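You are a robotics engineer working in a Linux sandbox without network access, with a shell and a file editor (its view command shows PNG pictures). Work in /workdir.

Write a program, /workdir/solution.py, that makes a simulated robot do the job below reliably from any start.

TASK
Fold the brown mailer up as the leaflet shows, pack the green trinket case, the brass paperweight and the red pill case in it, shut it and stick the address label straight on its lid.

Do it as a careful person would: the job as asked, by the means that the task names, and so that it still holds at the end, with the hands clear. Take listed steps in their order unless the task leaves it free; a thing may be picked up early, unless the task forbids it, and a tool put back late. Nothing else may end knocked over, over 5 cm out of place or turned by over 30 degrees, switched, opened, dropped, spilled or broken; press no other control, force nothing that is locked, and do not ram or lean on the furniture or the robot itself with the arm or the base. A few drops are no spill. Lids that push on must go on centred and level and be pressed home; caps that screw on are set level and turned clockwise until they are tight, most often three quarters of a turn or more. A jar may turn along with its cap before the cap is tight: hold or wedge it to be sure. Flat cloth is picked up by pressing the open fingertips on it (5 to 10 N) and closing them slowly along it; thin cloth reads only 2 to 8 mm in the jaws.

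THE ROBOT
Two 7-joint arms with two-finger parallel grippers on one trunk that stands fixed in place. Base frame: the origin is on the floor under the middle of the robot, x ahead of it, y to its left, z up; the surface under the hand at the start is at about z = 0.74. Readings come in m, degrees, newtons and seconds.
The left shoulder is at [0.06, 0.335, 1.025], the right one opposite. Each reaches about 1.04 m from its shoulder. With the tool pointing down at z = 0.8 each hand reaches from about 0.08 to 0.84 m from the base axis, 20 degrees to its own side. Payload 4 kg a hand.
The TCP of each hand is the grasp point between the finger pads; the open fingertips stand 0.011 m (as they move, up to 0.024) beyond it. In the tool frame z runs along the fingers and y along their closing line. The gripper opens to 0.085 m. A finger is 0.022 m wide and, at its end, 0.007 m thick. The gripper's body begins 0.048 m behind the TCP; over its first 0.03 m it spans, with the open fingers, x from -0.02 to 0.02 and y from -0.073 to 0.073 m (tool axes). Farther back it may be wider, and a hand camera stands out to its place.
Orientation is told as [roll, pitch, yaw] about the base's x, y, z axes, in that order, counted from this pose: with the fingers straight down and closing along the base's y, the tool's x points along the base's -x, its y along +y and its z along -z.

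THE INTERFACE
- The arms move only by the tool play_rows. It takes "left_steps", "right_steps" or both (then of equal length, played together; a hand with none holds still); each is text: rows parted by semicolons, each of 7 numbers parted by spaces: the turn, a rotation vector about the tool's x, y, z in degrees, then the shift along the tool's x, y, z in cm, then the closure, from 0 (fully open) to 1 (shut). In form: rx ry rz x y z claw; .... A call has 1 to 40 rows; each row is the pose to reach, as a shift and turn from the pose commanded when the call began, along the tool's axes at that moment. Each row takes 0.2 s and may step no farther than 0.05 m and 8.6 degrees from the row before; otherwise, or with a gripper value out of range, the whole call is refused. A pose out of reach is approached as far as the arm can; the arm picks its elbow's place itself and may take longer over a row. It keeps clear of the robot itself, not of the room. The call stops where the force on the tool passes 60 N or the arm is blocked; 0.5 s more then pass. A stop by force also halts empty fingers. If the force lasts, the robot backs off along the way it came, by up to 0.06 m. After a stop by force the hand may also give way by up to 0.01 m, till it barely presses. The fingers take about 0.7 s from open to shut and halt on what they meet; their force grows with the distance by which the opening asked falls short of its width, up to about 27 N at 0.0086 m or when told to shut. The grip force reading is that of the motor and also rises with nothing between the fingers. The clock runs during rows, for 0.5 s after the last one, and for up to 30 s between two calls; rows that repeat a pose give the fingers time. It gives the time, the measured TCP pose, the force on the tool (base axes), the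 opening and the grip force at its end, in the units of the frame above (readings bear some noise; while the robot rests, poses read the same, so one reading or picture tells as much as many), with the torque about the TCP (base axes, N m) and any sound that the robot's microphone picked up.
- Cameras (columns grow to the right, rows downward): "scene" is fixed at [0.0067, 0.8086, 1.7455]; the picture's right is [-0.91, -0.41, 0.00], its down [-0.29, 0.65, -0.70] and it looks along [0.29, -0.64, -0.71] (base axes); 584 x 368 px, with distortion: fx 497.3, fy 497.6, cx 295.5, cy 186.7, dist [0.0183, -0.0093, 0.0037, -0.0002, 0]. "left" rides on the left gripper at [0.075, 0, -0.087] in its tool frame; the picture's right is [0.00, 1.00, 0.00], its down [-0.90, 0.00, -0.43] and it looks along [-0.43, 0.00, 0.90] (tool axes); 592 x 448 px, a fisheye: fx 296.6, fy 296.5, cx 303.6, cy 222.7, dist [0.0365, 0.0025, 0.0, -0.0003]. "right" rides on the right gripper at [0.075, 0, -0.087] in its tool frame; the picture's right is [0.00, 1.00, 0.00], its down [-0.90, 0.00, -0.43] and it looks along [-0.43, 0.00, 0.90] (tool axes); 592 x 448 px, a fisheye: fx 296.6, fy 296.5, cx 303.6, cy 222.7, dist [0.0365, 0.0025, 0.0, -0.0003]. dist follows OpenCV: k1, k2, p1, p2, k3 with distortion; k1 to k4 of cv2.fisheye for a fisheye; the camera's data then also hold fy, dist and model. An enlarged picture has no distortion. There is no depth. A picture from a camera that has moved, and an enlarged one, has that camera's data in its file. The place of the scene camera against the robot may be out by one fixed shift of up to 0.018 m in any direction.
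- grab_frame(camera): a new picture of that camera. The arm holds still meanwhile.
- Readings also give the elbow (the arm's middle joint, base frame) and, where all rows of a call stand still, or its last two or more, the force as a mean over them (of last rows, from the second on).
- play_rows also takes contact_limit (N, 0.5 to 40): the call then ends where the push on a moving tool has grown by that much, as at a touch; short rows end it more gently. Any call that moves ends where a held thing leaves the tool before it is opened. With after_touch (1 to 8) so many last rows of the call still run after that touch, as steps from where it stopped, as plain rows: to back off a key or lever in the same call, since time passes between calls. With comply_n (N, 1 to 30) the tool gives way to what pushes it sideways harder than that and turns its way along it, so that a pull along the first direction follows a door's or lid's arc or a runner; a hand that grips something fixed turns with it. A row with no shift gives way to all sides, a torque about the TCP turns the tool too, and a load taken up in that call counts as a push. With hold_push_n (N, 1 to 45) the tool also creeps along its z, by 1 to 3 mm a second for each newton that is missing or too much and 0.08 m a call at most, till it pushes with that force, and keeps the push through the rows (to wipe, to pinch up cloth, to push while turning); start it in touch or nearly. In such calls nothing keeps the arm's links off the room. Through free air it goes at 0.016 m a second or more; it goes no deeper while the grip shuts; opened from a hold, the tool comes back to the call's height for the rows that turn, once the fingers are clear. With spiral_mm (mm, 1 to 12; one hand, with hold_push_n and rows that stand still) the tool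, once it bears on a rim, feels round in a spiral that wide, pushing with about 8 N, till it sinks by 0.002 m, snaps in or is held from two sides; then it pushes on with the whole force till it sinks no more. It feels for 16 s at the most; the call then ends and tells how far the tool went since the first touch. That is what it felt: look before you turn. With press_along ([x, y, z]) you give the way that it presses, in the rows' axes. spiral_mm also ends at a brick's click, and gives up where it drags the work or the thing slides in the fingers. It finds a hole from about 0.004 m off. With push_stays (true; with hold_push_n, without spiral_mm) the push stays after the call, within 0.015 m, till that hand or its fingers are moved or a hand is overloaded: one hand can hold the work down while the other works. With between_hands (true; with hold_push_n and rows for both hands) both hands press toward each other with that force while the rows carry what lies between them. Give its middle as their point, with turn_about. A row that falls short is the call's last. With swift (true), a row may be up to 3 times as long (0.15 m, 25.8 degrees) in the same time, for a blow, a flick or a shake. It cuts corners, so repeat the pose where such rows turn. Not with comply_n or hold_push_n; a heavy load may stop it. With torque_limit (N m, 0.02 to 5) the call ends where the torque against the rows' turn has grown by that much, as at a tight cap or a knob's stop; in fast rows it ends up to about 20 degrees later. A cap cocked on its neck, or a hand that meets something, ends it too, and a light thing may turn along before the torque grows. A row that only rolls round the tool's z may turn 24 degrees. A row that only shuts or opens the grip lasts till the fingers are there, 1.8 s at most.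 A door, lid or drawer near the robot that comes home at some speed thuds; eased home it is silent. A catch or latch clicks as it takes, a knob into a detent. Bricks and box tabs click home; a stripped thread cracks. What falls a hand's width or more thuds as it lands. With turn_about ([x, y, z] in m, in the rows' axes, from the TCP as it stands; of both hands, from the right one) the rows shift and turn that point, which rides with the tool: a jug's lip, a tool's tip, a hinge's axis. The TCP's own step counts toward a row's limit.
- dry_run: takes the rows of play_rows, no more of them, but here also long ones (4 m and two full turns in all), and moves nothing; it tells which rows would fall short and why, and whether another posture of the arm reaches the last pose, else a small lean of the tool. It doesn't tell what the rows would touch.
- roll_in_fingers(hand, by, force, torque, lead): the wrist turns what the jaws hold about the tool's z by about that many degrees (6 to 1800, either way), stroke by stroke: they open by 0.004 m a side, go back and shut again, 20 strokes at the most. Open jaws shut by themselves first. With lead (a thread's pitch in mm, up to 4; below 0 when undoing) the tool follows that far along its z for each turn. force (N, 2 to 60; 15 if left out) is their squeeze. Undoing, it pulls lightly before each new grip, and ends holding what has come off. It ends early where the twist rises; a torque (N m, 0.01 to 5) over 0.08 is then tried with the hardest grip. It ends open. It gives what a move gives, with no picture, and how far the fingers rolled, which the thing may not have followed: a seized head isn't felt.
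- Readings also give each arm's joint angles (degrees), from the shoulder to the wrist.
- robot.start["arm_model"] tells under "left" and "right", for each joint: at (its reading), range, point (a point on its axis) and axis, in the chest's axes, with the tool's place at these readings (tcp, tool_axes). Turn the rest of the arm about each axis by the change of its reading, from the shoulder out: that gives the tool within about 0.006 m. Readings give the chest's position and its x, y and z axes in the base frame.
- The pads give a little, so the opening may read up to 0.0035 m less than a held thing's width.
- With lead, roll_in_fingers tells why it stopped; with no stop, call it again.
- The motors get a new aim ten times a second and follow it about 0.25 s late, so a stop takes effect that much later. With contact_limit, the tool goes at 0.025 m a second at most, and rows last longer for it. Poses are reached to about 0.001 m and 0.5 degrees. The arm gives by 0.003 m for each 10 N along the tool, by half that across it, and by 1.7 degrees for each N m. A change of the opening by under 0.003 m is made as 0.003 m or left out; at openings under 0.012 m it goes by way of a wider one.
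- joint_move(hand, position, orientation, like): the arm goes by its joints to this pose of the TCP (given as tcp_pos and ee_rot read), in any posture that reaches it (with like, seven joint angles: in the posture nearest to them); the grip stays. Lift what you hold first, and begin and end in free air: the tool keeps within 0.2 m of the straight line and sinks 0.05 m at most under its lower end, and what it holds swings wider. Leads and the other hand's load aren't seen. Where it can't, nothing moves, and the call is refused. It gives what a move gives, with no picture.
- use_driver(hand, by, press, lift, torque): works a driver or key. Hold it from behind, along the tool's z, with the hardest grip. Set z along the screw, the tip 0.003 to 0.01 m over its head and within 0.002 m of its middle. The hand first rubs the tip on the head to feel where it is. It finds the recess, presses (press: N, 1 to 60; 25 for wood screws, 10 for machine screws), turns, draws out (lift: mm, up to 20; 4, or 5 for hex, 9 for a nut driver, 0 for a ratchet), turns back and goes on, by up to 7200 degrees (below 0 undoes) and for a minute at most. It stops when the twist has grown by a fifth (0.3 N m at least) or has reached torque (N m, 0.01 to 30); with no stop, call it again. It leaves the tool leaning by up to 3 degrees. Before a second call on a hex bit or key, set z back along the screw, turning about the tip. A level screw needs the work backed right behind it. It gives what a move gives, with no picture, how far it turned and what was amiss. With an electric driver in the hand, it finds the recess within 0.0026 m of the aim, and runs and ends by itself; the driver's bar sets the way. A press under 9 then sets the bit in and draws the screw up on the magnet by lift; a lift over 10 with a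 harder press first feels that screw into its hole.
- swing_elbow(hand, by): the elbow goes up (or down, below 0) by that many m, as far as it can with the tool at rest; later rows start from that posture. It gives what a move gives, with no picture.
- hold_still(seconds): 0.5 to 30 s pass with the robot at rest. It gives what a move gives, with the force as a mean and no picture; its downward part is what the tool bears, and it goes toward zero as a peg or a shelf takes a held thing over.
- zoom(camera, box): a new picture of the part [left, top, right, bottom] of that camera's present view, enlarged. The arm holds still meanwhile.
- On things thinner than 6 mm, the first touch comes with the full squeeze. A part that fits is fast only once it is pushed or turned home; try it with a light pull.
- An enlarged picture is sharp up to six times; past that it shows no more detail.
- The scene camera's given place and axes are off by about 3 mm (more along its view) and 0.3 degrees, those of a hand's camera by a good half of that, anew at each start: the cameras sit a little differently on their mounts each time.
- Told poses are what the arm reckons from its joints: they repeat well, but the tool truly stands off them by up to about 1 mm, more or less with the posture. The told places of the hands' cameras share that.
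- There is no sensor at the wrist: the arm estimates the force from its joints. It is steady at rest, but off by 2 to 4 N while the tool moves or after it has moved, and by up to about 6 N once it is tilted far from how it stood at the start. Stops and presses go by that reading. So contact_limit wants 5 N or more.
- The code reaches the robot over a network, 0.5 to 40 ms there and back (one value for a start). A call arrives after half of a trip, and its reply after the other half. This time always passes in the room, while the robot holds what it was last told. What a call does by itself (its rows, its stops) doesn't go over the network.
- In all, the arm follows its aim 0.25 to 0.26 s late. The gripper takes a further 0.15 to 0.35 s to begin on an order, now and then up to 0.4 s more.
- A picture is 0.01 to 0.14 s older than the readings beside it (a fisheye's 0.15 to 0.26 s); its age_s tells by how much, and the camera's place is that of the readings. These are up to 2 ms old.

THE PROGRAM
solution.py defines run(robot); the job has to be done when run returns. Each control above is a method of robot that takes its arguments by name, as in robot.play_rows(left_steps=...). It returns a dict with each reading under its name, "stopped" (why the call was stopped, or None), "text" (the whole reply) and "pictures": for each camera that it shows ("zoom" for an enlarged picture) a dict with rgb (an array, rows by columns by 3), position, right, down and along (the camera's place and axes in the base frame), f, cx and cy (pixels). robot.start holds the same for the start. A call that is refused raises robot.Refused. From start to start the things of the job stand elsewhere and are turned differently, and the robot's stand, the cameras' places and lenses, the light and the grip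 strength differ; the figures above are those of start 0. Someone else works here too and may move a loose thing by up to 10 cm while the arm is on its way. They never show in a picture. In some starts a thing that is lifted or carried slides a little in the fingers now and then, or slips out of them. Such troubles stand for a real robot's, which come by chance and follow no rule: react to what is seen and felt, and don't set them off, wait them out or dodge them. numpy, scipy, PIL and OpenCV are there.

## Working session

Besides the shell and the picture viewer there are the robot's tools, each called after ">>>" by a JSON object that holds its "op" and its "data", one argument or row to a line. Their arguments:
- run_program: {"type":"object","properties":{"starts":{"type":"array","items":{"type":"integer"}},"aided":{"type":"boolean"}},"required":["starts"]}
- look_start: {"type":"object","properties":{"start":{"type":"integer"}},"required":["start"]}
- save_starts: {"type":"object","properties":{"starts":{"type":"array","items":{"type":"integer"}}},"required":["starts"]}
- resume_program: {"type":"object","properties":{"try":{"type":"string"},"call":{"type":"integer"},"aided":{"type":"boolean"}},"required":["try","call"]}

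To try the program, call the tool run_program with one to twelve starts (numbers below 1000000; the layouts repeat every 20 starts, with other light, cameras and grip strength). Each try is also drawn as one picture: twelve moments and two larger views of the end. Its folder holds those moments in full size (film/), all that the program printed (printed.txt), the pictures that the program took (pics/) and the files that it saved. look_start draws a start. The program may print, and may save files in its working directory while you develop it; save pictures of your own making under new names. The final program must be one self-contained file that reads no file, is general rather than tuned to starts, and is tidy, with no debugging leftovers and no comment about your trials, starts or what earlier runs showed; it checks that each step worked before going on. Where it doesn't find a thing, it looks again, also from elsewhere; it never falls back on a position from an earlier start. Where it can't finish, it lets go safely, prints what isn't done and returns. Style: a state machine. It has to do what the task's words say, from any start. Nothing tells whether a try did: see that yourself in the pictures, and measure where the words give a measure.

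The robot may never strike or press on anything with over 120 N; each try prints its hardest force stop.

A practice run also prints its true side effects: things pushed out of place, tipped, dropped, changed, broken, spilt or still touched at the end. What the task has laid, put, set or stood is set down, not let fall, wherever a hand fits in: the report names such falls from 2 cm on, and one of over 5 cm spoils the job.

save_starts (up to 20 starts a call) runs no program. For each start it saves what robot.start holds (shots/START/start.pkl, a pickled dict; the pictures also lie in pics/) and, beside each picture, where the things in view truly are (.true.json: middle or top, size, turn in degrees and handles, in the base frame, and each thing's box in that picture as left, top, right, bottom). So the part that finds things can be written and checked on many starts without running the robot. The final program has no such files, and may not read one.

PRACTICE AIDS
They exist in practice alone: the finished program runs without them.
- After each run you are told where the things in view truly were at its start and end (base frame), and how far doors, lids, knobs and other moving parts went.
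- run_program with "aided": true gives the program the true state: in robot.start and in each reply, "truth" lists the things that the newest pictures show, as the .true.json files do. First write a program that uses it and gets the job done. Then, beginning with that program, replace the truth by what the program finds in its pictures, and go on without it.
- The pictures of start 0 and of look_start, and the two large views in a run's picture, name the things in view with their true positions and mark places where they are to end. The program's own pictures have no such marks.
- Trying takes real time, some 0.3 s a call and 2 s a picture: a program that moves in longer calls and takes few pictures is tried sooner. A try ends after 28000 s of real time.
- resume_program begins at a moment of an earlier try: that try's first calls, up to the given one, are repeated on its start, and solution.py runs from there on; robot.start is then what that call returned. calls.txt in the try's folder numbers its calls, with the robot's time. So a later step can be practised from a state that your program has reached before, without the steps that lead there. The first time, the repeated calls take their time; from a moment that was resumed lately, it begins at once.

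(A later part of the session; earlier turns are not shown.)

```bash
cd /workdir; sed -n 420,813p dev/job.py
```

```text
        wide = holding(start, 40 - 0.45 * start, 32)
        self.approach({"left": spot.moved(80 * Z), "right": wide.back(65)})
        self.press_down("left", spot, 22)
        self.move({"right": [wide, wide.opened(0), wide.opened(0)]}, 100)
        if not 0.8 < self.arms.width("right") < 6:
            raise Trouble("the wing is not in the fingers")
        self.expect({"back wall": 86, "lid": 0, "right wing": 0, "left back ear": -25, "right back ear": -25})
        self.move({"right": rising(20, 40, 60, 80, 104)}, 110)
        clear = spot.moved(5 * Z).back(115)
        self.move({"left": [spot.moved(5 * Z), clear]}, 180)

        def at(angle, press=0.0):
            foot, up, out = wall_axes(1, angle)
            return touching(foot - 10 * X - 6 * Y + up * 47, out, leaning(-1, 15, Z), press)

        above = at(137).moved(vec(0, 10, 90))
        self.move({"right": rising(120, 137),
                   "left": [Pose(vec(-165, 20, 120), leaning(-1, 35, Z - Y)), Pose(vec(-150, 50, 140), leaning(-1, 25, Z))]}, 110)
        self.move({"left": [above, at(137, -6)]}, 160)
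        self.set_crease({"left": at(159).moved(-11 * Z), "right": holding(152, -28)})
        self.move({"left": [at(137, -3), above], "right": [holding(137, -22)]}, 120)
        self.move({"left": Pose(vec(-175, 40, 130), leaning(-1, 30, Z))}, 200)
        free = holding(90, -3, 20)
        self.move({"right": [holding(120, -12), holding(104, -6), holding(90, -3), free, free, free.back(45), free.back(75)],
                   "left": [Pose(vec(-175, 10, 110), leaning(-1, 35, Z - Y)), self.ready(-1)]}, 140)
        self.travel({"right": self.ready(1).moved(25 * X)})
        self.look()
        self.require("back wall", 77)

    def fold_ear(self, side, end):
        """The finger sinks all the way, so that its drag keeps the wall upright."""
        hand = HAND_OF[side]
        foot, up, out = wall_axes(end, 90)

        def at(angle, height, press=0.0):
            along = side * X * cos(angle) - out * sin(angle)
            normal = side * X * sin(angle) + out * cos(angle)
            return touching(foot + side * EAR_HINGE * X + up * height + along * 36, normal, leaning(side, 44), press)

        behind = Pose(vec(side * 124, end * 118, 30), leaning(side, 44))
        self.expect({"%s %s ear" % (hand, END_OF[end]): 86})
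        self.move({hand: [Pose(behind.tip + vec(side * 50, 0, 35), leaning(side, 40, -Y - 0.3 * side * X)), behind]}, 160)
        self.move({hand: [at(a, 28 - 0.08 * a) for a in (-10, 10, 40, 65, 90, 110, 130)] + [at(150, 14, 1.5)]}, 120)
        self.arms.wait(SETTING_TIME - 1)
        self.move({hand: [at(120, 12), at(85, 8), Pose(vec(side * 135, end * 16, 12), behind.axes),
                          Pose(vec(side * 180, end * 14, 60), behind.axes)]}, 140)

    def ears(self, side):
        names = {end: "%s %s ear" % (HAND_OF[side], name) for end, name in END_OF.items()}
        self.hold_floor(-side)
        for end in (1, -1):
            if self.mailer[names[end]] < 55:
                self.fold_ear(side, end)
        self.travel({HAND_OF[side]: self.ready(side)})
        self.look()
        for name in names.values():
            self.require(name, 55)

    def side_wall(self, side):
        hand = HAND_OF[side]
        outer, top, inner = (hand + name for name in (" outer wall", " wall top", " inner wall"))
        self.hold_floor(-side)
        again, self.arms.clicks = side in self.clicks, self.clicks.get(side, 0)
        if self.mailer[inner] < 20 and self.mailer[outer] < 15:
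            self.approach({hand: Pose(vec(side * (SIDE_END + 15), 0, 70), leaning(side, 0))})
            self.expect({inner: 40})
            self.lift_edge(hand, vec(side * (INNER_HINGE - 2), 0, 0), side * X, SIDE_END - INNER_HINGE + 2, leaning(side, 0), (5, 1), 78)
            self.look()
            self.require(inner, 18)

        def straddle(x, z, lean, opening=0.0, tilt=0.0):
            """The outer fingertip stands at x, z."""
            axes = turn(Y, side * lean) @ turn(X, tilt) @ leaning(side, 0)
            tip = vec(side * (x - cos(lean) * opening / 2), 22, z + sin(lean) * opening / 2)
            return Pose(tip, axes, opening).back(7 * sin(tilt))

        self.expect({(outer, top, inner): 90})
        self.move({hand: [straddle(242, 30, 12), straddle(236, 5, 25), straddle(205, 7, 36), straddle(190, 11, 50)]}, 90)
        self.move({hand: [straddle(180, 36, 50), straddle(162, 60, 48)]}, 80)
        self.move({hand: [straddle(178, 47, 44, 35), straddle(174, 42, 44, 42), straddle(144, 42, 45, 42),
                          straddle(122, 43, 45, 36), straddle(106, 41, 46, 31)]}, 60)
        self.move({hand: [straddle(105, 41, 34, 25, 12), straddle(104.5, 39, 20, 22, 26), straddle(105, 30, 4, 18, PALM_TILT),
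                          straddle(105.5, 20, 0, 14, PALM_TILT)]}, 40)
        axes = straddle(0, 0, 0, 0, PALM_TILT).axes
        for depth, opening in ((14, 14), (14, 0), (14, 17), (18, 14), (18, 0), (18, 17)):
            self.move({hand: [Pose(vec(side * WALL_MIDDLE, 26, 12 - depth), axes, opening)] * 2}, 30)
            self.clicks[side] = self.arms.clicks
            if self.clicks[side] >= 2:
                self.unsure = []
                self.mailer.update({n: 90.0 for n in MAILER.creases if n.startswith(hand) and "ear" in n})
                break
        free = Pose(vec(side * WALL_MIDDLE, 24, 24), axes, 24)
        self.move({hand: [free, free, free.moved(vec(0, -25, 60)), self.ready(side).opened(24)]}, 120)
        self.look()
        if self.clicks[side] < 2 and not again:
            raise Trouble("the %s wall's tabs have not clicked home" % hand)
        self.require(outer, 80)

    # Packing

    def pack(self, name):
        if name in self.packed:
            return
        (x, y), tilt, push = PACKING[name]
        width = ITEM_SIZE[name][0]
        in_order = all(np.linalg.norm(place.origin[:2] - PACKING[n][0] - vec(PACKING[n][2], 0)) < 16 for n, place in self.packed.items())
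        self.leave_floor()
        self.travel({"left": self.ready(-1).moved(vec(-20, 0, 20))})
        frame, tilt = self.pick(name, (tilt,))
        held = item_grip(tilt).opened(width - 12)
        self.world_move({"right": frame.pose(held).moved(28 * Z)}, 120, carrying=True)
        self.world_travel({"right": self.box.pose(held.moved(vec(265, -25, 28)))}, 180, carrying=True)
        self.look()
        self.check_grip(name)
        way = (215, -25, 72), (x + 25, -12, 72), (x, y, 55), (x, y, CARD + (10 if in_order else ITEM_HEIGHT + 10))
        self.move({"right": [held.moved(vec(*p)) for p in way]}, 150, carrying=True)
        free = self.box.local_pose(self.set_down(name, self.box.pose(held.moved(vec(x, y, CARD)))))
        self.items.pop(name)
        self.lost[name] = Frame(self.box.point(x, y, 0), 0)
        if push and in_order:
            behind = held.moved(vec(x - np.sign(push) * (width / 2 + 15), y, CARD)).opened(0)
            self.move({"right": [free.moved(22 * Z)] + [behind.moved(22 * Z)] * 3 + [behind, behind.moved((np.sign(push) * 6 + push) * X), behind]}, 90)
            free = behind
        self.move({"right": [free.back(30), free.back(30).moved(vec(0, -15, 60))]}, 160)
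        self.look_inside(name)
        if name not in self.packed:
            raise Trouble("the %s is not to be seen in the box" % name)

    # Shutting

    def lid_lean(self):
        return self.mailer["back wall"] + self.mailer["lid"] - 90

    def wing(self, side):
        hand, holder = HAND_OF[side], HAND_OF[-side]
        if self.mailer[hand + " wing"] > 92:
            return
        grip = Pose(vec(-side * WALL_MIDDLE, -24, 38), turn(X, 20) @ leaning(-side, 0), 32)
        hinge, lean = vec(side * WING_HINGE, HALF_DEPTH + 3, 106), max(0.0, self.lid_lean())

        def at(angle, radius=38.0, shift=(0, 0, 0)):
            along = side * X * cos(angle) - Y * sin(angle)
            normal = side * X * sin(angle) + Y * cos(angle)
            point = vec(0, HALF_DEPTH, WALL) + turn(X, lean) @ (hinge + along * radius - Y * 9 * cos(angle) - vec(0, HALF_DEPTH, WALL))
            return touching(point, turn(X, lean) @ normal, leaning(side, 58)).moved(shift)

        self.approach({holder: grip.back(60), hand: self.ready(side).moved(side * 25 * X)})
        self.move({holder: grip}, 160)
        self.move({holder: [grip.opened(0)] * 3 + [grip.opened(0).moved(-4 * Z)]}, 40)
        self.watch()
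        self.expect({hand + " wing": 100})
        self.move({hand: [at(0, 38, shift) for shift in ((side * 55, -13, 25), (side * 45, 32, 20), (0, 32, 0))]}, 180)
        self.move({hand: [at(a) for a in (0, 25, 50, 75, 100, 125, 150, 170)]}, 110)
        self.arms.wait(SETTING_TIME)
        self.move({hand: [at(140), at(105), at(85, 46), at(85, 72), self.lookout(side)]}, 140)
        grip = self.now(holder).opened(26)
        self.move({holder: [grip, grip, grip.back(55), self.lookout(-side)]}, 160)
        self.look()
        self.require(hand + " wing", 85)

    def shut_lid(self):
        """The right hand lays two fingertips on the right wall's top, just clear of the lid, while the left one works."""
        rim = Pose(vec(97, -8, WALL + CARD + 11), leaning(1, 84, Z), 56)
        for hand in HANDS:
            self.require(hand + " wing", 85, "fold the right wing")
        self.approach({"right": rim.moved(vec(20, 0, 40)), "left": self.lookout(-1)})
        self.press_down("right", rim, 16)
        if self.mailer["flap"] < 50:
            self.bend_flap()
        self.tuck_flap()
        self.move({"right": rim.moved(vec(20, 0, 40))}, 160)

    def check_closing(self):
        if self.arms.lag("right")[2] < 3:
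            raise Trouble("the hold on the box has slipped")
        if np.linalg.norm(self.arms.force("left")) > 17:
            raise Trouble("something blocks the lid")

    def bend_flap(self):
        def holding(lid, flap, opening=0.0):
            crease, _, along = lid_axes(lid, flap)
            return Pose(crease + 20 * along - 40 * X, aim(-along, X), opening)

        bent = self.mailer["flap"]
        wide = holding(self.lid_lean(), bent, 50)
        self.travel({"left": Pose(vec(-150, 10, 250), leaning(-1, 10, X - Y), 50)})
        self.move({"left": [wide.back(42), wide]}, 180)
        self.move({"left": [wide.opened(0)] * 3})
        if not 0.8 < self.arms.width("left") < 6:
            raise Trouble("the flap is not in the fingers")
        self.expect({"flap": 64})
        self.move({"left": [holding(-2 - 0.2 * b, b) for b in (20, 40, 60, 80, 100, 114) if b > bent]}, 120)
        self.arms.wait(SETTING_TIME)
        free = holding(8, 72, 30)
        self.move({"left": [holding(-10, 95), holding(8, 72), free, free, free.back(50)]}, 120)

    def tuck_flap(self):
        """One fingertip brings the lid down while the other keeps the flap bent in behind the front wall."""
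        def on_lid(lid, inset, tilt, opening, press=0.0):
            crease, up, _ = lid_axes(lid, 0)
            line = vec(0, cos(tilt), sin(tilt))
            rear = crease - inset * up + (CARD / 2 - press) * vec(0, cos(lid), sin(lid)) - 20 * X
            return Pose(rear - line * opening / 2, aim(np.cross(line, X), X), opening)

        def cornering(lid, flap, radius, tilt):
            rise = CARD / 2 - (CARD / 2 * cos(flap) - radius * sin(flap))
            run = radius * cos(flap) + CARD / 2 * sin(flap)
            opening = rise / cos(lid - tilt)
            return on_lid(lid, opening * sin(lid - tilt) - run, tilt, opening, 2)

        lean = np.clip(self.lid_lean() - 6, -6, 40)
        first = on_lid(lean, 18, 0, 82)
        self.travel({"left": Pose(vec(-20, -30, 235), aim(-Z + 0.5 * Y, X), 60)})
        self.move({"left": [first.moved(65 * Z), first]}, 140)
        self.check_closing()
        self.expect({"lid": 80, "flap": 97})
        self.move({"left": [on_lid(*step) for step in ((15, 18, 0, 78), (30, 17, 0, 76), (45, 15, 0, 72), (49, 14, 0, 55)) if step[0] > lean]}, 90)
        for step in ((51, 80, 40, 7), (54, 95, 40, 15), (59, 109, 40, 22), (65, 110, 37, 24), (72, 106, 26, 24)):
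            self.check_closing()
            self.move({"left": cornering(*step)}, 50)
        last = on_lid(84, 23, 36, 60, 2)
        self.move({"left": [on_lid(73, 30, 22, 56, 2), on_lid(78, 26, 34, 56, 2), last]}, 50)
        self.move({"left": [last.back(45), last.back(60).moved(70 * Z), last.back(60).moved(vec(-90, 0, 80))]}, 140)

    def press_lid(self):
        spot = Pose(vec(0, -38, LID_TOP), leaning(1, 0))
        self.stand_by()
        self.look()
        self.require("lid", 68, "tuck the flap in")
        self.move({"right": [spot.moved(60 * Z), spot.moved(18 * Z)]}, 200)
        self.move({"right": spot.moved(-7 * Z)}, 30)
        gap = self.arms.measured("right").tip[2] - TABLE - LID_TOP
        self.expect({"lid": 91, "flap": 89})
        self.move({"right": [spot.moved(40 * Z), self.ready(1)]}, 160)
        self.look()
        if gap > 3:
            raise Trouble("the lid stays %.0f mm open" % gap)
        self.require("lid", 84)

    # The label

    def label_way(self):
        """Which hand takes the label, and at what swing, so that its wrist has room at both ends of the way."""
        def room(way):
            side, swing = way
            grip = label_grip(side, swing, 8)
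            poses = [self.table.label.pose(grip.moved(LABEL_HEIGHT * Z)), self.table.label.pose(grip.back(30).moved(150 * Z))]
            poses.append(self.box.pose(label_grip(side, swing).turned(0 * X, X, -LABEL_SLOPE).moved(LABEL_SPOT + 20 * Z)))
            wrists = [np.linalg.norm(wrist_offset(HAND_OF[side], p)) for p in poses]
            across = np.linalg.norm(wrist_offset(HAND_OF[-side], poses[0])[:2])
            return min(*wrists, 1000 - max(wrists), across, 300) - 0.3 * abs(swing - 45) - 5 * (side > 0)

        return max([(side, swing) for side in HAND_OF for swing in (30, 40, 50, 60)], key=room)

    def watch_label(self, views):
        """Finds the label on its dispenser again and returns how far it has moved, or None."""
        place = self.table.label.origin
        label = find_label(views, place[:2] - 170, place[:2] + 170)
        if label is None:
            return None
        self.table.label = frame_of(label)
        return np.linalg.norm(self.table.label.origin - place)

    def held_label(self, views):
        """The hand's pose in the frame of the label that it holds, as the other hand sees it, or None."""
        side, swing = self.label_hold
        grip, hand = label_grip(side, swing), self.arms.measured(HAND_OF[side])
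        axes = hand.axes @ grip.axes.T
        guess = {"plane": (axes, hand.tip - axes @ grip.tip), "x": 0.0, "y": 0.0, "yaw": 0.0}
        label, matched, _ = fit([v for v in views if v.hand != HAND_OF[side]], LABEL, guess, PLACE, (20, 12, 6, 4, 4))
        return Frame((label["x"], label["y"], 0), label["yaw"]).local_pose(grip) if matched > 0.5 else None

    def take_label(self):
        side, swing = self.label_way()
        hand, helper = HAND_OF[side], HAND_OF[-side]
        grip = label_grip(side, swing, 8).moved(LABEL_HEIGHT * Z)
        wide = grip.opened(26)
        home = (SHOULDER[helper] - self.table.label.origin) * (1, 1, 0)
        distance = np.linalg.norm(home)
        spot = self.table.label.origin + unit(home) * np.clip(distance - 450, -60, max(40, distance - 790)) + 235 * Z
        watch = oriented(helper, spot, -Z - unit(home) * np.clip((distance - 450) / 600, -0.1, 0.5), 25, FULL_OPEN)
        self.world_travel({helper: watch, hand: self.table.label.pose(wide.back(40).moved(100 * Z))})
        if self.watch_label(self.views([helper])) is None:
            raise Trouble("the label is not in sight")
        self.world_move({hand: [self.table.label.pose(wide.back(40).moved(h * Z)) for h in (30, 0)]})
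        if (self.watch_label(self.views([helper])) or 0) > 10:
            raise Trouble("the label has moved")
        label, rear = self.table.label, vec(0, LABEL_LENGTH / 2, LABEL_HEIGHT)
        self.world_move({hand: [label.pose(p) for p in (wide.back(25), wide, grip, grip)]}, 100)
        peeled = grip.turned(rear, X, -15)
        self.world_move({hand: [label.pose(p) for p in (peeled, peeled.moved(vec(0, -8, 25)))]}, 30)
        self.world_move({hand: label.pose(peeled.moved(vec(0, -20, 75)))}, 100)
        self.label_hold = side, swing
        views = self.views([helper])
        if self.held_label(views) is None and self.watch_label(views) is not None:
            self.label_hold = None
            raise Trouble("the label has stayed on its dispenser")

    def stick_label(self):
        side, swing = self.label_hold
        hand, helper = HAND_OF[side], HAND_OF[-side]
        rear = vec(0, LABEL_LENGTH / 2, 0)
        grip = label_grip(side, swing)

        def sloping(height):
            return grip.turned(rear, X, -LABEL_SLOPE).moved(LABEL_SPOT + height * Z)

        def finger(x, y, z, lean=15):
            return Pose(LABEL_SPOT + vec(x, y, z), leaning(-side, lean))

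        self.travel({hand: sloping(50), helper: finger(-side * 70, 35, 135)}, 170)
        self.look()
        self.move({hand: sloping(14)}, 100)
        self.look()
        grip = self.held_label(self.seen) or grip
        laid = grip.turned(vec(0, -28, 0), X, -LABEL_SLOPE).moved(LABEL_SPOT + vec(0, 2.5, 16))
        self.move({hand: [sloping(12), sloping(0), laid]}, 30)
        self.move({helper: [finger(-side * 8, 32, 50), finger(-side * 8, 32, 8)]}, 140)
        self.move({helper: finger(-side * 8, 32, -7)}, 30)
        self.move({hand: [laid.opened(12)] * 3 + [laid.opened(12).back(35)]}, 30)
        self.label_hold = None
        self.travel({hand: Pose(vec(side * 170, -50, 190), leaning(side, 30, Y))})
        self.move({helper: [finger(x, y, z, 0) for y in (32, 11, -11, -32) for x in (-18, 0, 18) for z in (6, -7, -7, 6)]}, 120)
        self.travel({helper: finger(-side * 50, 10, 130)})

    def check_result(self):
        self.look()
        self.require("lid", 80, "press the lid home")
        guess = LABEL.lying(*self.box.point(LABEL_SPOT)[:2], self.box.yaw, LID_TOP)
        label, matched, _ = fit(self.seen, LABEL, guess, PLACE, (12, 8, 5, 4))
        if matched < 0.5:
            raise Trouble("the label is not on the lid", "take the label")
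        print("The mailer is packed and shut; the label lies %.1f degrees askew." % (label["yaw"] - self.box.yaw))

    # After a step has failed

    def recover(self, stage):
        if self.held:
            self.put_back()
        self.withdraw()
        self.untwist(75)
        if self.mailer is None:
            return
        if self.mailer["right wing"] > 60:
            self.unsure += [(n,) for n in ("flap", "left wing", "right wing") if (n,) not in self.unsure]
        try:
            if not self.label_hold:
                self.stand_by(self.lookout)
            self.look()
        except Trouble:
            self.look_from_above(430, 220, 340, 10, self.box.origin[1])
            self.look()
        for name, place in list(self.lost.items()):
            if 1 in self.clicks and clearance(self.box, [INSIDE], place.origin)[0] < 80:
                self.look_inside(name)
        if stage:
            self.make_room(stage)

    def give_up(self):
        if self.held:
            self.put_back()
        if self.label_hold:
            side, swing = self.label_hold
            low = label_grip(side, swing, 25).moved(LABEL_SPOT + 22 * Z)
            self.withdraw()
            self.travel({HAND_OF[side]: low.moved(60 * Z)})
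            self.move({HAND_OF[side]: low}, 60)
            self.label_hold = None
        self.withdraw()


# Each state: its action and arguments, the stage whose work place it needs, and the next state.
STATES = {
    "find the things": (Job.survey, (), None, "lay the blank out"),
    "lay the blank out": (Job.make_room, ("flat",), None, "raise the front wall"),
    "raise the front wall": (Job.front_wall, (), "flat", "lift a wing"),
    "lift a wing": (Job.lift_wing, (), "flat", "raise the back wall"),
    "raise the back wall": (Job.back_wall, (), "flat", "make room on the left"),
    "make room on the left": (Job.make_room, ("left side",), None, "fold the right ears in"),
    "fold the right ears in": (Job.ears, (1,), "left side", "fold the left ears in"),
    "fold the left ears in": (Job.ears, (-1,), "left side", "lock the left wall"),
    "lock the left wall": (Job.side_wall, (-1,), "left side", "make room on the right"),
    "make room on the right": (Job.make_room, ("right side",), None, "lock the right wall"),
    "lock the right wall": (Job.side_wall, (1,), "right side", "pack the trinket case"),
    "pack the trinket case": (Job.pack, (GREEN,), "right side", "pack the paperweight"),
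    "pack the paperweight": (Job.pack, (BRASS,), "right side", "pack the pill case"),
    "pack the pill case": (Job.pack, (RED,), "right side", "fold the right wing"),
    "fold the right wing": (Job.wing, (1,), "right side", "fold the left wing"),
    "fold the left wing": (Job.wing, (-1,), "right side", "tuck the flap in"),
    "tuck the flap in": (Job.shut_lid, (), None, "press the lid home"),
    "press the lid home": (Job.press_lid, (), None, "take the label"),
    "take the label": (Job.take_label, (), None, "stick the label on"),
    "stick the label on": (Job.stick_label, (), None, "check the result"),
    "check the result": (Job.check_result, (), None, "done")}
```

```bash
cd /workdir; cat dev/motion.py dev/shapes.py dev/plan.py
```

```text
import math
import re
import cv2
import numpy as np
from scipy.spatial.transform import Rotation

HANDS = ("left", "right")
FULL_OPEN = 85.0
TOOL_DOWN = np.diag([-1.0, 1.0, -1.0])
X, Y, Z = np.eye(3)
SHOULDER = {"left": np.array([60.0, 335.0, 1025.0]), "right": np.array([60.0, -335.0, 1025.0])}
WRIST_LENGTH, NEAREST_WRIST = 310.0, 275.0


def vec(*values):
    return np.array(values, float)


def unit(v):
    v = np.asarray(v, float)
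    return v / np.linalg.norm(v)


def turn(axis, degrees):
    return cv2.Rodrigues(unit(axis) * math.radians(degrees))[0]


def rotvec(matrix):
    return Rotation.from_matrix(matrix).as_rotvec(degrees=True)


def sin(degrees):
    return math.sin(math.radians(degrees))


def cos(degrees):
    return math.cos(math.radians(degrees))


def wrap(degrees, period=360.0):
    return (degrees + period / 2) % period - period / 2


def aim(fingers, camera_side):
    z = unit(fingers)
    x = unit(np.asarray(camera_side, float) - np.dot(camera_side, z) * z)
    return np.column_stack([x, np.cross(z, x), z])


def finger_reach(opening):
    return math.sqrt(57.5 ** 2 - (opening / 2 - 5.5) ** 2) - 33.2


class Pose:
    """A hand: the point between its fingertips (mm), its axes and its opening (mm)."""

    def __init__(self, tip, axes, opening=0.0):
        self.tip, self.axes, self.opening = np.array(tip, float), np.array(axes, float), float(opening)

    @property
    def tcp(self):
        return self.tip - self.axes[:, 2] * finger_reach(max(self.opening, 0.0))

    def moved(self, shift):
        return Pose(self.tip + shift, self.axes, self.opening)

    def opened(self, opening):
        return Pose(self.tip, self.axes, opening)

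    def back(self, distance):
        return self.moved(-distance * self.axes[:, 2])

    def turned(self, point, axis, degrees):
        r = turn(axis, degrees)
        return Pose(point + r @ (self.tip - point), r @ self.axes, self.opening)

    def toward(self, other, share):
        r = Rotation.from_rotvec(rotvec(other.axes @ self.axes.T) * share, degrees=True).as_matrix()
        return Pose(self.tip + share * (other.tip - self.tip), r @ self.axes,
                    self.opening + share * (other.opening - self.opening))


class Frame:
    def __init__(self, origin, yaw):
        self.origin, self.yaw, self.axes = np.array(origin, float), float(yaw), turn(Z, yaw)

    def point(self, *p):
        return self.origin + self.axes @ np.ravel(p)

    def local(self, point):
        return (np.asarray(point) - self.origin) @ self.axes

    def pose(self, pose):
        return Pose(self.point(pose.tip), self.axes @ pose.axes, pose.opening)

    def local_pose(self, pose):
        return Pose(self.local(pose.tip), self.axes.T @ pose.axes, pose.opening)


def wrist_offset(hand, pose):
    return pose.tcp - WRIST_LENGTH * pose.axes[:, 2] - SHOULDER[hand]


def oriented(hand, tip, fingers, inward, opening=0.0):
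    """The pose whose camera is turned by `inward` from its own shoulder toward the other arm; the wrist allows 0 to 300."""
    home = unit((SHOULDER[hand] - tip) * (1, 1, 0))
    camera = turn(Z, inward if hand == "left" else -inward) @ home
    halfway = unit(unit(fingers) - Z)
    return Pose(tip, aim(fingers, camera - 2 * (camera @ halfway) * halfway), opening)


def inwardness(hand, pose):
    plain = oriented(hand, pose.tip, pose.axes[:, 2], 0).axes
    roll = math.degrees(math.atan2(pose.axes[:, 0] @ plain[:, 1], pose.axes[:, 0] @ plain[:, 0]))
    return wrap((-roll if hand == "left" else roll) - 120) + 120


class Arms:
    def __init__(self, robot):
        self.robot = robot
        self.reading = robot.start
        self.clicks = 0
        self.command = {hand: self.measured(hand) for hand in HANDS}

    def measured(self, hand, opening=None):
        r = self.reading
        axes = Rotation.from_euler("xyz", r[hand + "_ee_rot"], degrees=True).as_matrix() @ TOOL_DOWN
        if opening is None:
            opening = min(self.width(hand), FULL_OPEN)
        return Pose(np.array(r[hand + "_tcp_pos"]) * 1000 + axes[:, 2] * finger_reach(opening), axes, opening)

    def width(self, hand):
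        return self.reading[hand + "_gripper_width"] * 1000

    def force(self, hand):
        return np.array(self.reading[hand + "_force"], float)

    def resync(self, hand):
        self.command[hand] = self.measured(hand, self.command[hand].opening)

    def jump(self, hand, pose, like=None):
        pose = pose.opened(self.command[hand].opening)
        angles = Rotation.from_matrix(pose.axes @ TOOL_DOWN).as_euler("xyz", degrees=True)
        extra = {} if like is None else {"like": [float(a) for a in like]}
        self.reading = self.robot.joint_move(hand=hand, position=(pose.tcp / 1000).tolist(),
                                             orientation=angles.tolist(), **extra)
        self.command[hand] = pose

    @staticmethod
    def text(start, rows):
        out = []
        for row in rows:
            shift = (row.tcp - start.tcp) @ start.axes / 10
            claw = min(1.0, max(0.0, 1 - row.opening / FULL_OPEN))
            out.append(" ".join("%.4f" % v for v in (*rotvec(start.axes.T @ row.axes), *shift, claw)))
        return "; ".join(out)

    def rows(self, paths, speed, spin):
        count = max(len(p) for p in paths.values())
        paths = {h: [self.command[h]] + list(p) + [p[-1]] * (count - len(p)) for h, p in paths.items()}
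        rows = {h: [] for h in paths}
        for i in range(count):
            steps = 1
            for p in paths.values():
                a, b = p[i], p[i + 1]
                steps = max(steps, np.linalg.norm(b.tip - a.tip) / (0.2 * speed),
                            np.linalg.norm(b.tcp - a.tcp) / 42,
                            np.linalg.norm(rotvec(b.axes @ a.axes.T)) / (0.2 * spin),
                            abs(b.opening - a.opening) / 25)
            steps = math.ceil(steps - 1e-6)
            for h, p in paths.items():
                rows[h] += [p[i].toward(p[i + 1], (k + 1) / steps) for k in range(steps)]
        return rows

    def go(self, paths, speed=150.0, spin=42.0, carrying=False, **options):
        """Plays the paths together; returns why they ended early, or None."""
        rows = self.rows({h: p if isinstance(p, list) else [p] for h, p in paths.items()}, speed, spin)
        done, total = 0, len(next(iter(rows.values())))
        while done < total:
            batch = {h: r[done:done + 40] for h, r in rows.items()}
            steps = {h + "_steps": self.text(self.command[h], r) for h, r in batch.items()}
            self.reading = self.robot.play_rows(**steps, **options)
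            text = self.reading["text"]
            self.clicks += sum(line.count("click") for line in text.split("\n") if line.startswith("heard"))
            halted = self.reading["stopped"]
            self.command.update({h: r[-1] for h, r in batch.items()})
            done += 40
            for h in batch:
                if h + " hand out of reach" in text and not halted:
                    goal = self.command[h]
                    self.resync(h)
                    turned = np.linalg.norm(rotvec(goal.axes @ self.command[h].axes.T))
                    if max(np.linalg.norm(goal.tip - self.command[h].tip), 2 * turned) > 6 + speed / 10:
                        return "out of reach"
            if halted:
                row = re.search(r"stopped in row (\d+)", text)
                row = int(row.group(1)) if row else 40
                left_over = {h: rows[h][done - 41 + row:] if h in rows else [self.command[h]] for h in HANDS}
                for h in HANDS:
                    self.command[h] = self.measured(h, left_over[h][0].opening if left_over[h] else self.command[h].opening)
                if carrying or "left the tool" not in text:
                    return halted
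                rows = self.rows(left_over, 200.0, 42.0)
                done, total = 0, len(rows["left"])
        return None

    def detour(self, hand, goal):
        """Poses on the way to `goal`. The camera swings round on the inner side, and the wrist keeps off its shoulder."""
        start = self.command[hand]
        ends = np.array([[*p.tip, *p.axes[:, 2], inwardness(hand, p), p.opening] for p in (start, goal)])
        poses = []
        for row in np.linspace(*ends, 9)[1:-1]:
            pose = oriented(hand, row[:3], row[3:6], *row[6:])
            wrist = wrist_offset(hand, pose)
            need = math.sqrt(max(0.0, NEAREST_WRIST ** 2 - wrist[1] ** 2 - wrist[2] ** 2))
            poses.append(pose.moved(X * (max(0.0, need - wrist[0]) if need else 0.0)))
        return poses + [goal]

    def wait(self, seconds):
        self.reading = self.robot.hold_still(seconds=seconds)

    def lag(self, hand):
        """How far the hand stands off its commanded place, which tells what pushes it."""
        return self.measured(hand).tcp - self.command[hand].tcp


# The mailer's own frame (mm): origin under the middle of its floor, x along the front wall to the right, y toward the lid.
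TABLE = 740.0
CARD = 3.0
HALF_DEPTH, WALL = 56.5, 58.0
EAR_HINGE, SIDE_HINGE, TOP_HINGE, INNER_HINGE, SIDE_END = 100.0, 103.0, 161.0, 168.3, 224.5
WING_HINGE, WING_END, WING_MIDDLE = 92.0, 141.0, 182.0
LID_LENGTH, FLAP_LENGTH = 109.0, 52.5
LABEL_WIDTH, LABEL_LENGTH, LABEL_HEIGHT = 60.0, 84.0, 75.0
HAND_OF = {1: "right", -1: "left"}
END_OF = {-1: "front", 1: "back"}


def rectangle(left, front, right, back):
    return [(left, front), (right, front), (right, back), (left, back)]


def mirrored(half):
    return list(half) + [(-x, y) for x, y in reversed(half)]


def circle(radius):
    return [(radius * cos(a), radius * sin(a)) for a in range(0, 360, 15)]


class Panel:
    """A flat piece, given as it lies unfolded, that may hinge on its parent along a crease."""

    def __init__(self, name, outline, parent=None, crease=(0, 0), outward=(1, 0)):
        self.name, self.parent = name, parent
        self.crease, self.axis = vec(*crease, 0), np.cross(vec(*outward, 0), Z)
        corners = np.array(outline, float)
        if cv2.contourArea(corners.astype(np.float32), True) < 0:
            corners = corners[::-1]
        ring, points, tangents = [], [], []
        for a, b in zip(corners, np.roll(corners, -1, 0)):
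            count = max(1, round(np.linalg.norm(b - a) / 6))
            ring += [a + (b - a) * k / count for k in range(0, count, 3)]
            points += [a + (b - a) * (k + 0.5) / count for k in range(count)]
            tangents += [unit(b - a)] * count
        self.ring, self.points, self.tangents = (np.pad(v, ((0, 0), (0, 1))) for v in (ring, points, tangents))


class Body:
    """Hinged panels. A state gives the plane that the body lies on, its place there and the angle of each crease."""

    def __init__(self, panels, thickness, sign):
        self.panels, self.thickness, self.sign = panels, thickness, sign
        self.creases = [p.name for p in panels if p.parent]
        self.owner = np.concatenate([[i] * len(p.points) for i, p in enumerate(panels)])
        self.points = np.vstack([p.points for p in panels])
        self.tangents = np.vstack([p.tangents for p in panels])

    def lying(self, x, y, yaw, height=0.0):
        plane = np.eye(3), (TABLE + height + self.thickness / 2) * Z
        return {"plane": plane, "x": float(x), "y": float(y), "yaw": float(yaw), **dict.fromkeys(self.creases, 0.0)}

    def placed(self, state):
        """Axes and origin of each panel."""
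        frames = {}
        for p in self.panels:
            if p.parent:
                axes, origin = frames[p.parent]
                fold = turn(p.axis, state[p.name])
                frames[p.name] = axes @ fold, origin + axes @ (p.crease - fold @ p.crease)
            else:
                axes, origin = state["plane"]
                frames[p.name] = axes @ turn(Z, state["yaw"]), origin + axes @ vec(state["x"], state["y"], 0)
        return frames

    def carry(self, state, points, owner):
        axes, origins = (np.array(v) for v in zip(*self.placed(state).values()))
        return np.einsum("nij,nj->ni", axes[owner], points) + origins[owner]

    def rings(self, state):
        return [p.ring @ axes.T + origin for p, (axes, origin) in zip(self.panels, self.placed(state).values())]


def mailer_panels():
    rim, fold, tip = HALF_DEPTH + WALL, HALF_DEPTH + WALL + LID_LENGTH, HALF_DEPTH + WALL + LID_LENGTH + FLAP_LENGTH
    notch = [(10, -rim), (7, 7 - rim), (2, 10 - rim)]
    ear = [(EAR_HINGE, 60), (150, 60), (152.5, 62), (152.5, 96.5), (127, 110.5), (EAR_HINGE, 112)]
    wing = [(WING_HINGE, 117), (108, 124), (123, 135), (134, 148), (WING_END, 163), (WING_END, 201), (WING_HINGE, 217)]
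    panels = [
        Panel("floor", rectangle(-SIDE_HINGE, -HALF_DEPTH, SIDE_HINGE, HALF_DEPTH)),
        Panel("front wall", mirrored([(EAR_HINGE, -HALF_DEPTH), (EAR_HINGE, -rim)] + notch), "floor", (0, -HALF_DEPTH), (0, -1)),
        Panel("back wall", rectangle(-EAR_HINGE, HALF_DEPTH, EAR_HINGE, rim), "floor", (0, HALF_DEPTH), (0, 1)),
        Panel("lid", rectangle(-WING_HINGE, rim, WING_HINGE, fold), "back wall", (0, rim), (0, 1)),
        Panel("flap", mirrored([(87.5, fold), (87.5, tip - 20), (85, tip - 10), (77.5, tip - 2.5), (67.5, tip)]),
              "lid", (0, fold), (0, 1))]
    for side, hand in HAND_OF.items():
        def add(name, outline, parent, crease, end=1):
            panels.append(Panel(hand + " " + name, [(side * x, end * y) for x, y in outline], parent, (side * crease, 0), (side, 0)))

        for end, name in END_OF.items():
            add(name + " ear", ear, name + " wall", EAR_HINGE, end)
        add("outer wall", rectangle(SIDE_HINGE, -58, TOP_HINGE, 58), "floor", SIDE_HINGE)
        add("wall top", [(TOP_HINGE, -58), (INNER_HINGE, -54), (INNER_HINGE, 54), (TOP_HINGE, 58)], hand + " outer wall", TOP_HINGE)
        add("inner wall", [(INNER_HINGE, -54), (SIDE_END, -51), (SIDE_END, 51), (INNER_HINGE, 54)], hand + " wall top", INNER_HINGE)
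        add("wing", wing, "lid", WING_HINGE)
    return panels


MAILER = Body(mailer_panels(), CARD, "card")
LABEL = Body([Panel("label", rectangle(-LABEL_WIDTH / 2, -LABEL_LENGTH / 2, LABEL_WIDTH / 2, LABEL_LENGTH / 2))], 0.0, "paper")
GREEN, BRASS, RED = "green trinket case", "brass paperweight", "red pill case"
ITEM_SIZE = {GREEN: (40.0, 72.0), BRASS: (43.0, 43.0), RED: (48.0, 48.0)}
ITEM_HEIGHT = 18.0
ITEM_BODY = {name: Body([Panel(name, circle(w / 2) if w == l else rectangle(-w / 2, -l / 2, w / 2, l / 2))], 0.0, "item")
             for name, (w, l) in ITEM_SIZE.items()}
INSIDE = (-93, -53, 93, 53)


def frame_of(state):
    return Frame((state["x"], state["y"], TABLE), state["yaw"])


def clearance(frame, rectangles, points):
    """How far each point lies outside all the rectangles; negative inside."""
    local = frame.local(np.reshape(points, (-1, 3)))[:, None, :2]
    sides = np.array(rectangles, float)
    beyond = np.maximum(sides[:, :2] - local, local - sides[:, 2:])
    return (np.linalg.norm(np.maximum(beyond, 0), axis=2) + np.minimum(beyond.max(2), 0)).min(1)


# Rectangles (left, front, right, back) in the mailer's frame. For each stage of the folding: what the card covers,
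# what card and hands sweep below the height of the dispenser, and the place that suits both arms best.
STAGES = {
    "flat": ([(-228, -60, 228, 60), (-153, -115, 153, 115), (-141, 115, 141, 218), (-88, 218, 88, 276)],
             [(-250, -120, 250, 70), (-165, 60, 165, 230), (-100, 200, 285, 285)], (470, -60)),
    "left side": ([(-228, -60, 228, 60), (-153, -115, 153, 115)], [(-368, -95, 300, 85), (-290, -240, 290, 175)], (515, -90)),
    "right side": ([(-110, -62, 228, 62)], [(-165, -180, 360, 175)], (520, -70))}
ITEM_ROOM = [(-260, -150, 250, 125), (100, -15, 305, 60), (-150, 100, 225, 280)]


def between(start, goal, count):
    turned = wrap(goal.yaw - start.yaw)
    return [Frame(start.origin + k * (goal.origin - start.origin), start.yaw + k * turned) for k in np.linspace(0, 1, count)]


class Table:
    """What stands round the work and must be left as it is."""

    def __init__(self, edge, label, leaflet):
        self.edge, self.label, self.leaflet = edge, label, leaflet

    def dispenser(self, with_label):
        """Points round the dispenser's foot, and round the label that juts out over it."""
        front = -LABEL_LENGTH / 2 if with_label else 10
        return np.array([self.label.point(x, y, 0) for x in (-42, 0, 42) for y in np.linspace(front, 138, 6)])

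    def workplace(self, start, stage):
        """Where to slide the mailer so that both arms reach it and nothing stands in their way."""
        area, room, (best_x, best_y) = STAGES[stage]
        leaflet = self.leaflet[self.leaflet[:, 0] < self.leaflet[:, 0].min(initial=np.inf) + 70][::3]
        foot, tall = np.vstack([self.dispenser(False), leaflet]), np.vstack([self.dispenser(True), leaflet])
        had = min(12.0, clearance(start, area, foot).min())

        def cost(place):
            x, y = place.origin[:2]
            over = place.point(15, -HALF_DEPTH - WALL, 0)[0] - self.edge
            if over < -25 or (stage == "flat" and -8 < over < 28):
                return np.inf
            reach = np.linalg.norm((place.point(28, 0, 0) - SHOULDER["left"])[:2])
            return (0.5 * abs(x - best_x) + 5 * max(0, best_x - 25 - x) + 0.3 * abs(y - best_y) + 5 * max(0, reach - 690)
                    + (max(0, best_y - 35 - y) if stage == "right side" else 0) + abs(place.yaw + 87) ** 2 / 3
                    + 6 * max(0, -clearance(place, room, tall).min()) + (0 if place is start else 20))

        places = [Frame((x, y, TABLE), yaw) for yaw in (-94, -87, -80) for y in range(-280, 41, 10) for x in range(400, 561, 10)]
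        for place in sorted([start] + places, key=cost):
            if cost(place) < np.inf and all(clearance(f, area, foot).min() >= had - 3 for f in between(start, place, 8)):
                return place
        return None

    def parking(self, item, others, frames):
        """The nearest spot at which the item is clear of the mailer in all the frames, or None if it is clear already."""
        def gap(points):
            return np.min([clearance(f, ITEM_ROOM, points) for f in frames], 0)

        if gap(item.origin)[0] > 42:
            return None
        spots = Map((max(self.edge + 70, 340), -670), (680, -200), 10).points.reshape(-1, 3)
        reach = np.linalg.norm((spots - SHOULDER["right"])[:, :2], axis=1)
        cost = np.linalg.norm(spots - item.origin, axis=1) + 20 * np.maximum(0, 55 - gap(spots))
        cost += 5 * np.maximum(0, np.abs(reach - 520) - 110)
        for points, distance in ((np.reshape([o.origin for o in others], (-1, 3)), 110), (self.leaflet, 130)):
            nearest = np.linalg.norm(spots[:, None] - points, axis=2).min(1, initial=np.inf)
            cost += 20 * np.maximum(0, distance - nearest)
        return spots[cost.argmin()]

    def grip_frame(self, name, item, others, card, tilts):
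        """The way round to take an item with the right hand: a frame whose x is the closing line, and the hand's tilt."""
        reach = ITEM_SIZE[name][0] / 2 + 23
        options = []
        for yaw in item.yaw + np.arange(0, 360, 180 if name == GREEN else 10):
            for tilt in tilts:
                frame = Frame(item.origin, yaw)
                pose = frame.pose(item_grip(tilt))
                inward, wrist = inwardness("right", pose), np.linalg.norm(wrist_offset("right", pose))
                cost = 0.2 * abs(inward - 25) + 3 * max(0, -inward) + abs(tilt - tilts[0]) + 3 * max(0, 275 - wrist, wrist - 715)
                for other, place in others.items():
                    rim = place.origin + ITEM_BODY[other].points @ place.axes.T
                    cost += 6 * max(0, 6 - clearance(frame, [(-reach, -12, reach, 12)], rim).min())
                cost += 2 * max(0, 10 - clearance(frame, [(-60, -70, 60, 20)], self.leaflet).min(initial=10))
                centres, radii = hand_spheres(pose.opened(2 * reach - 26), pose.back(WRIST_LENGTH).tip)
                cost += 4 * (radii - np.linalg.norm(card[:, None] - centres, axis=2)).max(initial=0)
                options.append((cost, len(options), frame, tilt))
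        return min(options)[2:]


def leaning(side, lean, camera=-Y):
    """Axes of a hand that leans out to its side by `lean`."""
    return aim(-vec(side * sin(lean), 0, cos(lean)), camera)


def item_grip(tilt):
    return Pose(vec(0, 4 * sin(tilt), 5 + 7 * abs(sin(tilt))), turn(X, tilt) @ leaning(1, 0))


def label_grip(side, swing, dip=0.0):
    """The hand that pinches a front corner of the label, pointing inward by `swing` and down by `dip`."""
    heading = vec(-side * sin(swing), cos(swing), 0)
    corner = vec(side * LABEL_WIDTH / 2, -LABEL_LENGTH / 2, 0)
    return Pose(corner + 19 * unit(vec(-side, 1, 0)), aim(heading * cos(dip) - Z * sin(dip), -side * np.cross(heading, Z)))


def touching(point, normal, axes, press=0.0):
    """The shut hand whose tip touches the card at `point`, from the side that `normal` points to."""
    half = 11 * abs(normal @ axes[:, 0]) + 7 * abs(normal @ axes[:, 1])
    return Pose(point + normal * (half + CARD / 2 - press), axes)


def wall_axes(end, angle):
    """Foot, up direction and outer normal of the front (end -1) or back (end 1) wall, folded by `angle`."""
    return (vec(0, end * HALF_DEPTH, CARD / 2), vec(0, end * cos(angle), sin(angle)),
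            vec(0, end * sin(angle), -cos(angle)))


def lid_axes(lid, flap):
    """The flap's crease and the directions of lid and flap, for a lid that leans forward by `lid` from upright."""
    along = vec(0, -sin(lid), cos(lid))
    return vec(0, HALF_DEPTH + 2, WALL + CARD / 2) + LID_LENGTH * along, along, vec(0, -sin(lid + flap), cos(lid + flap))
```

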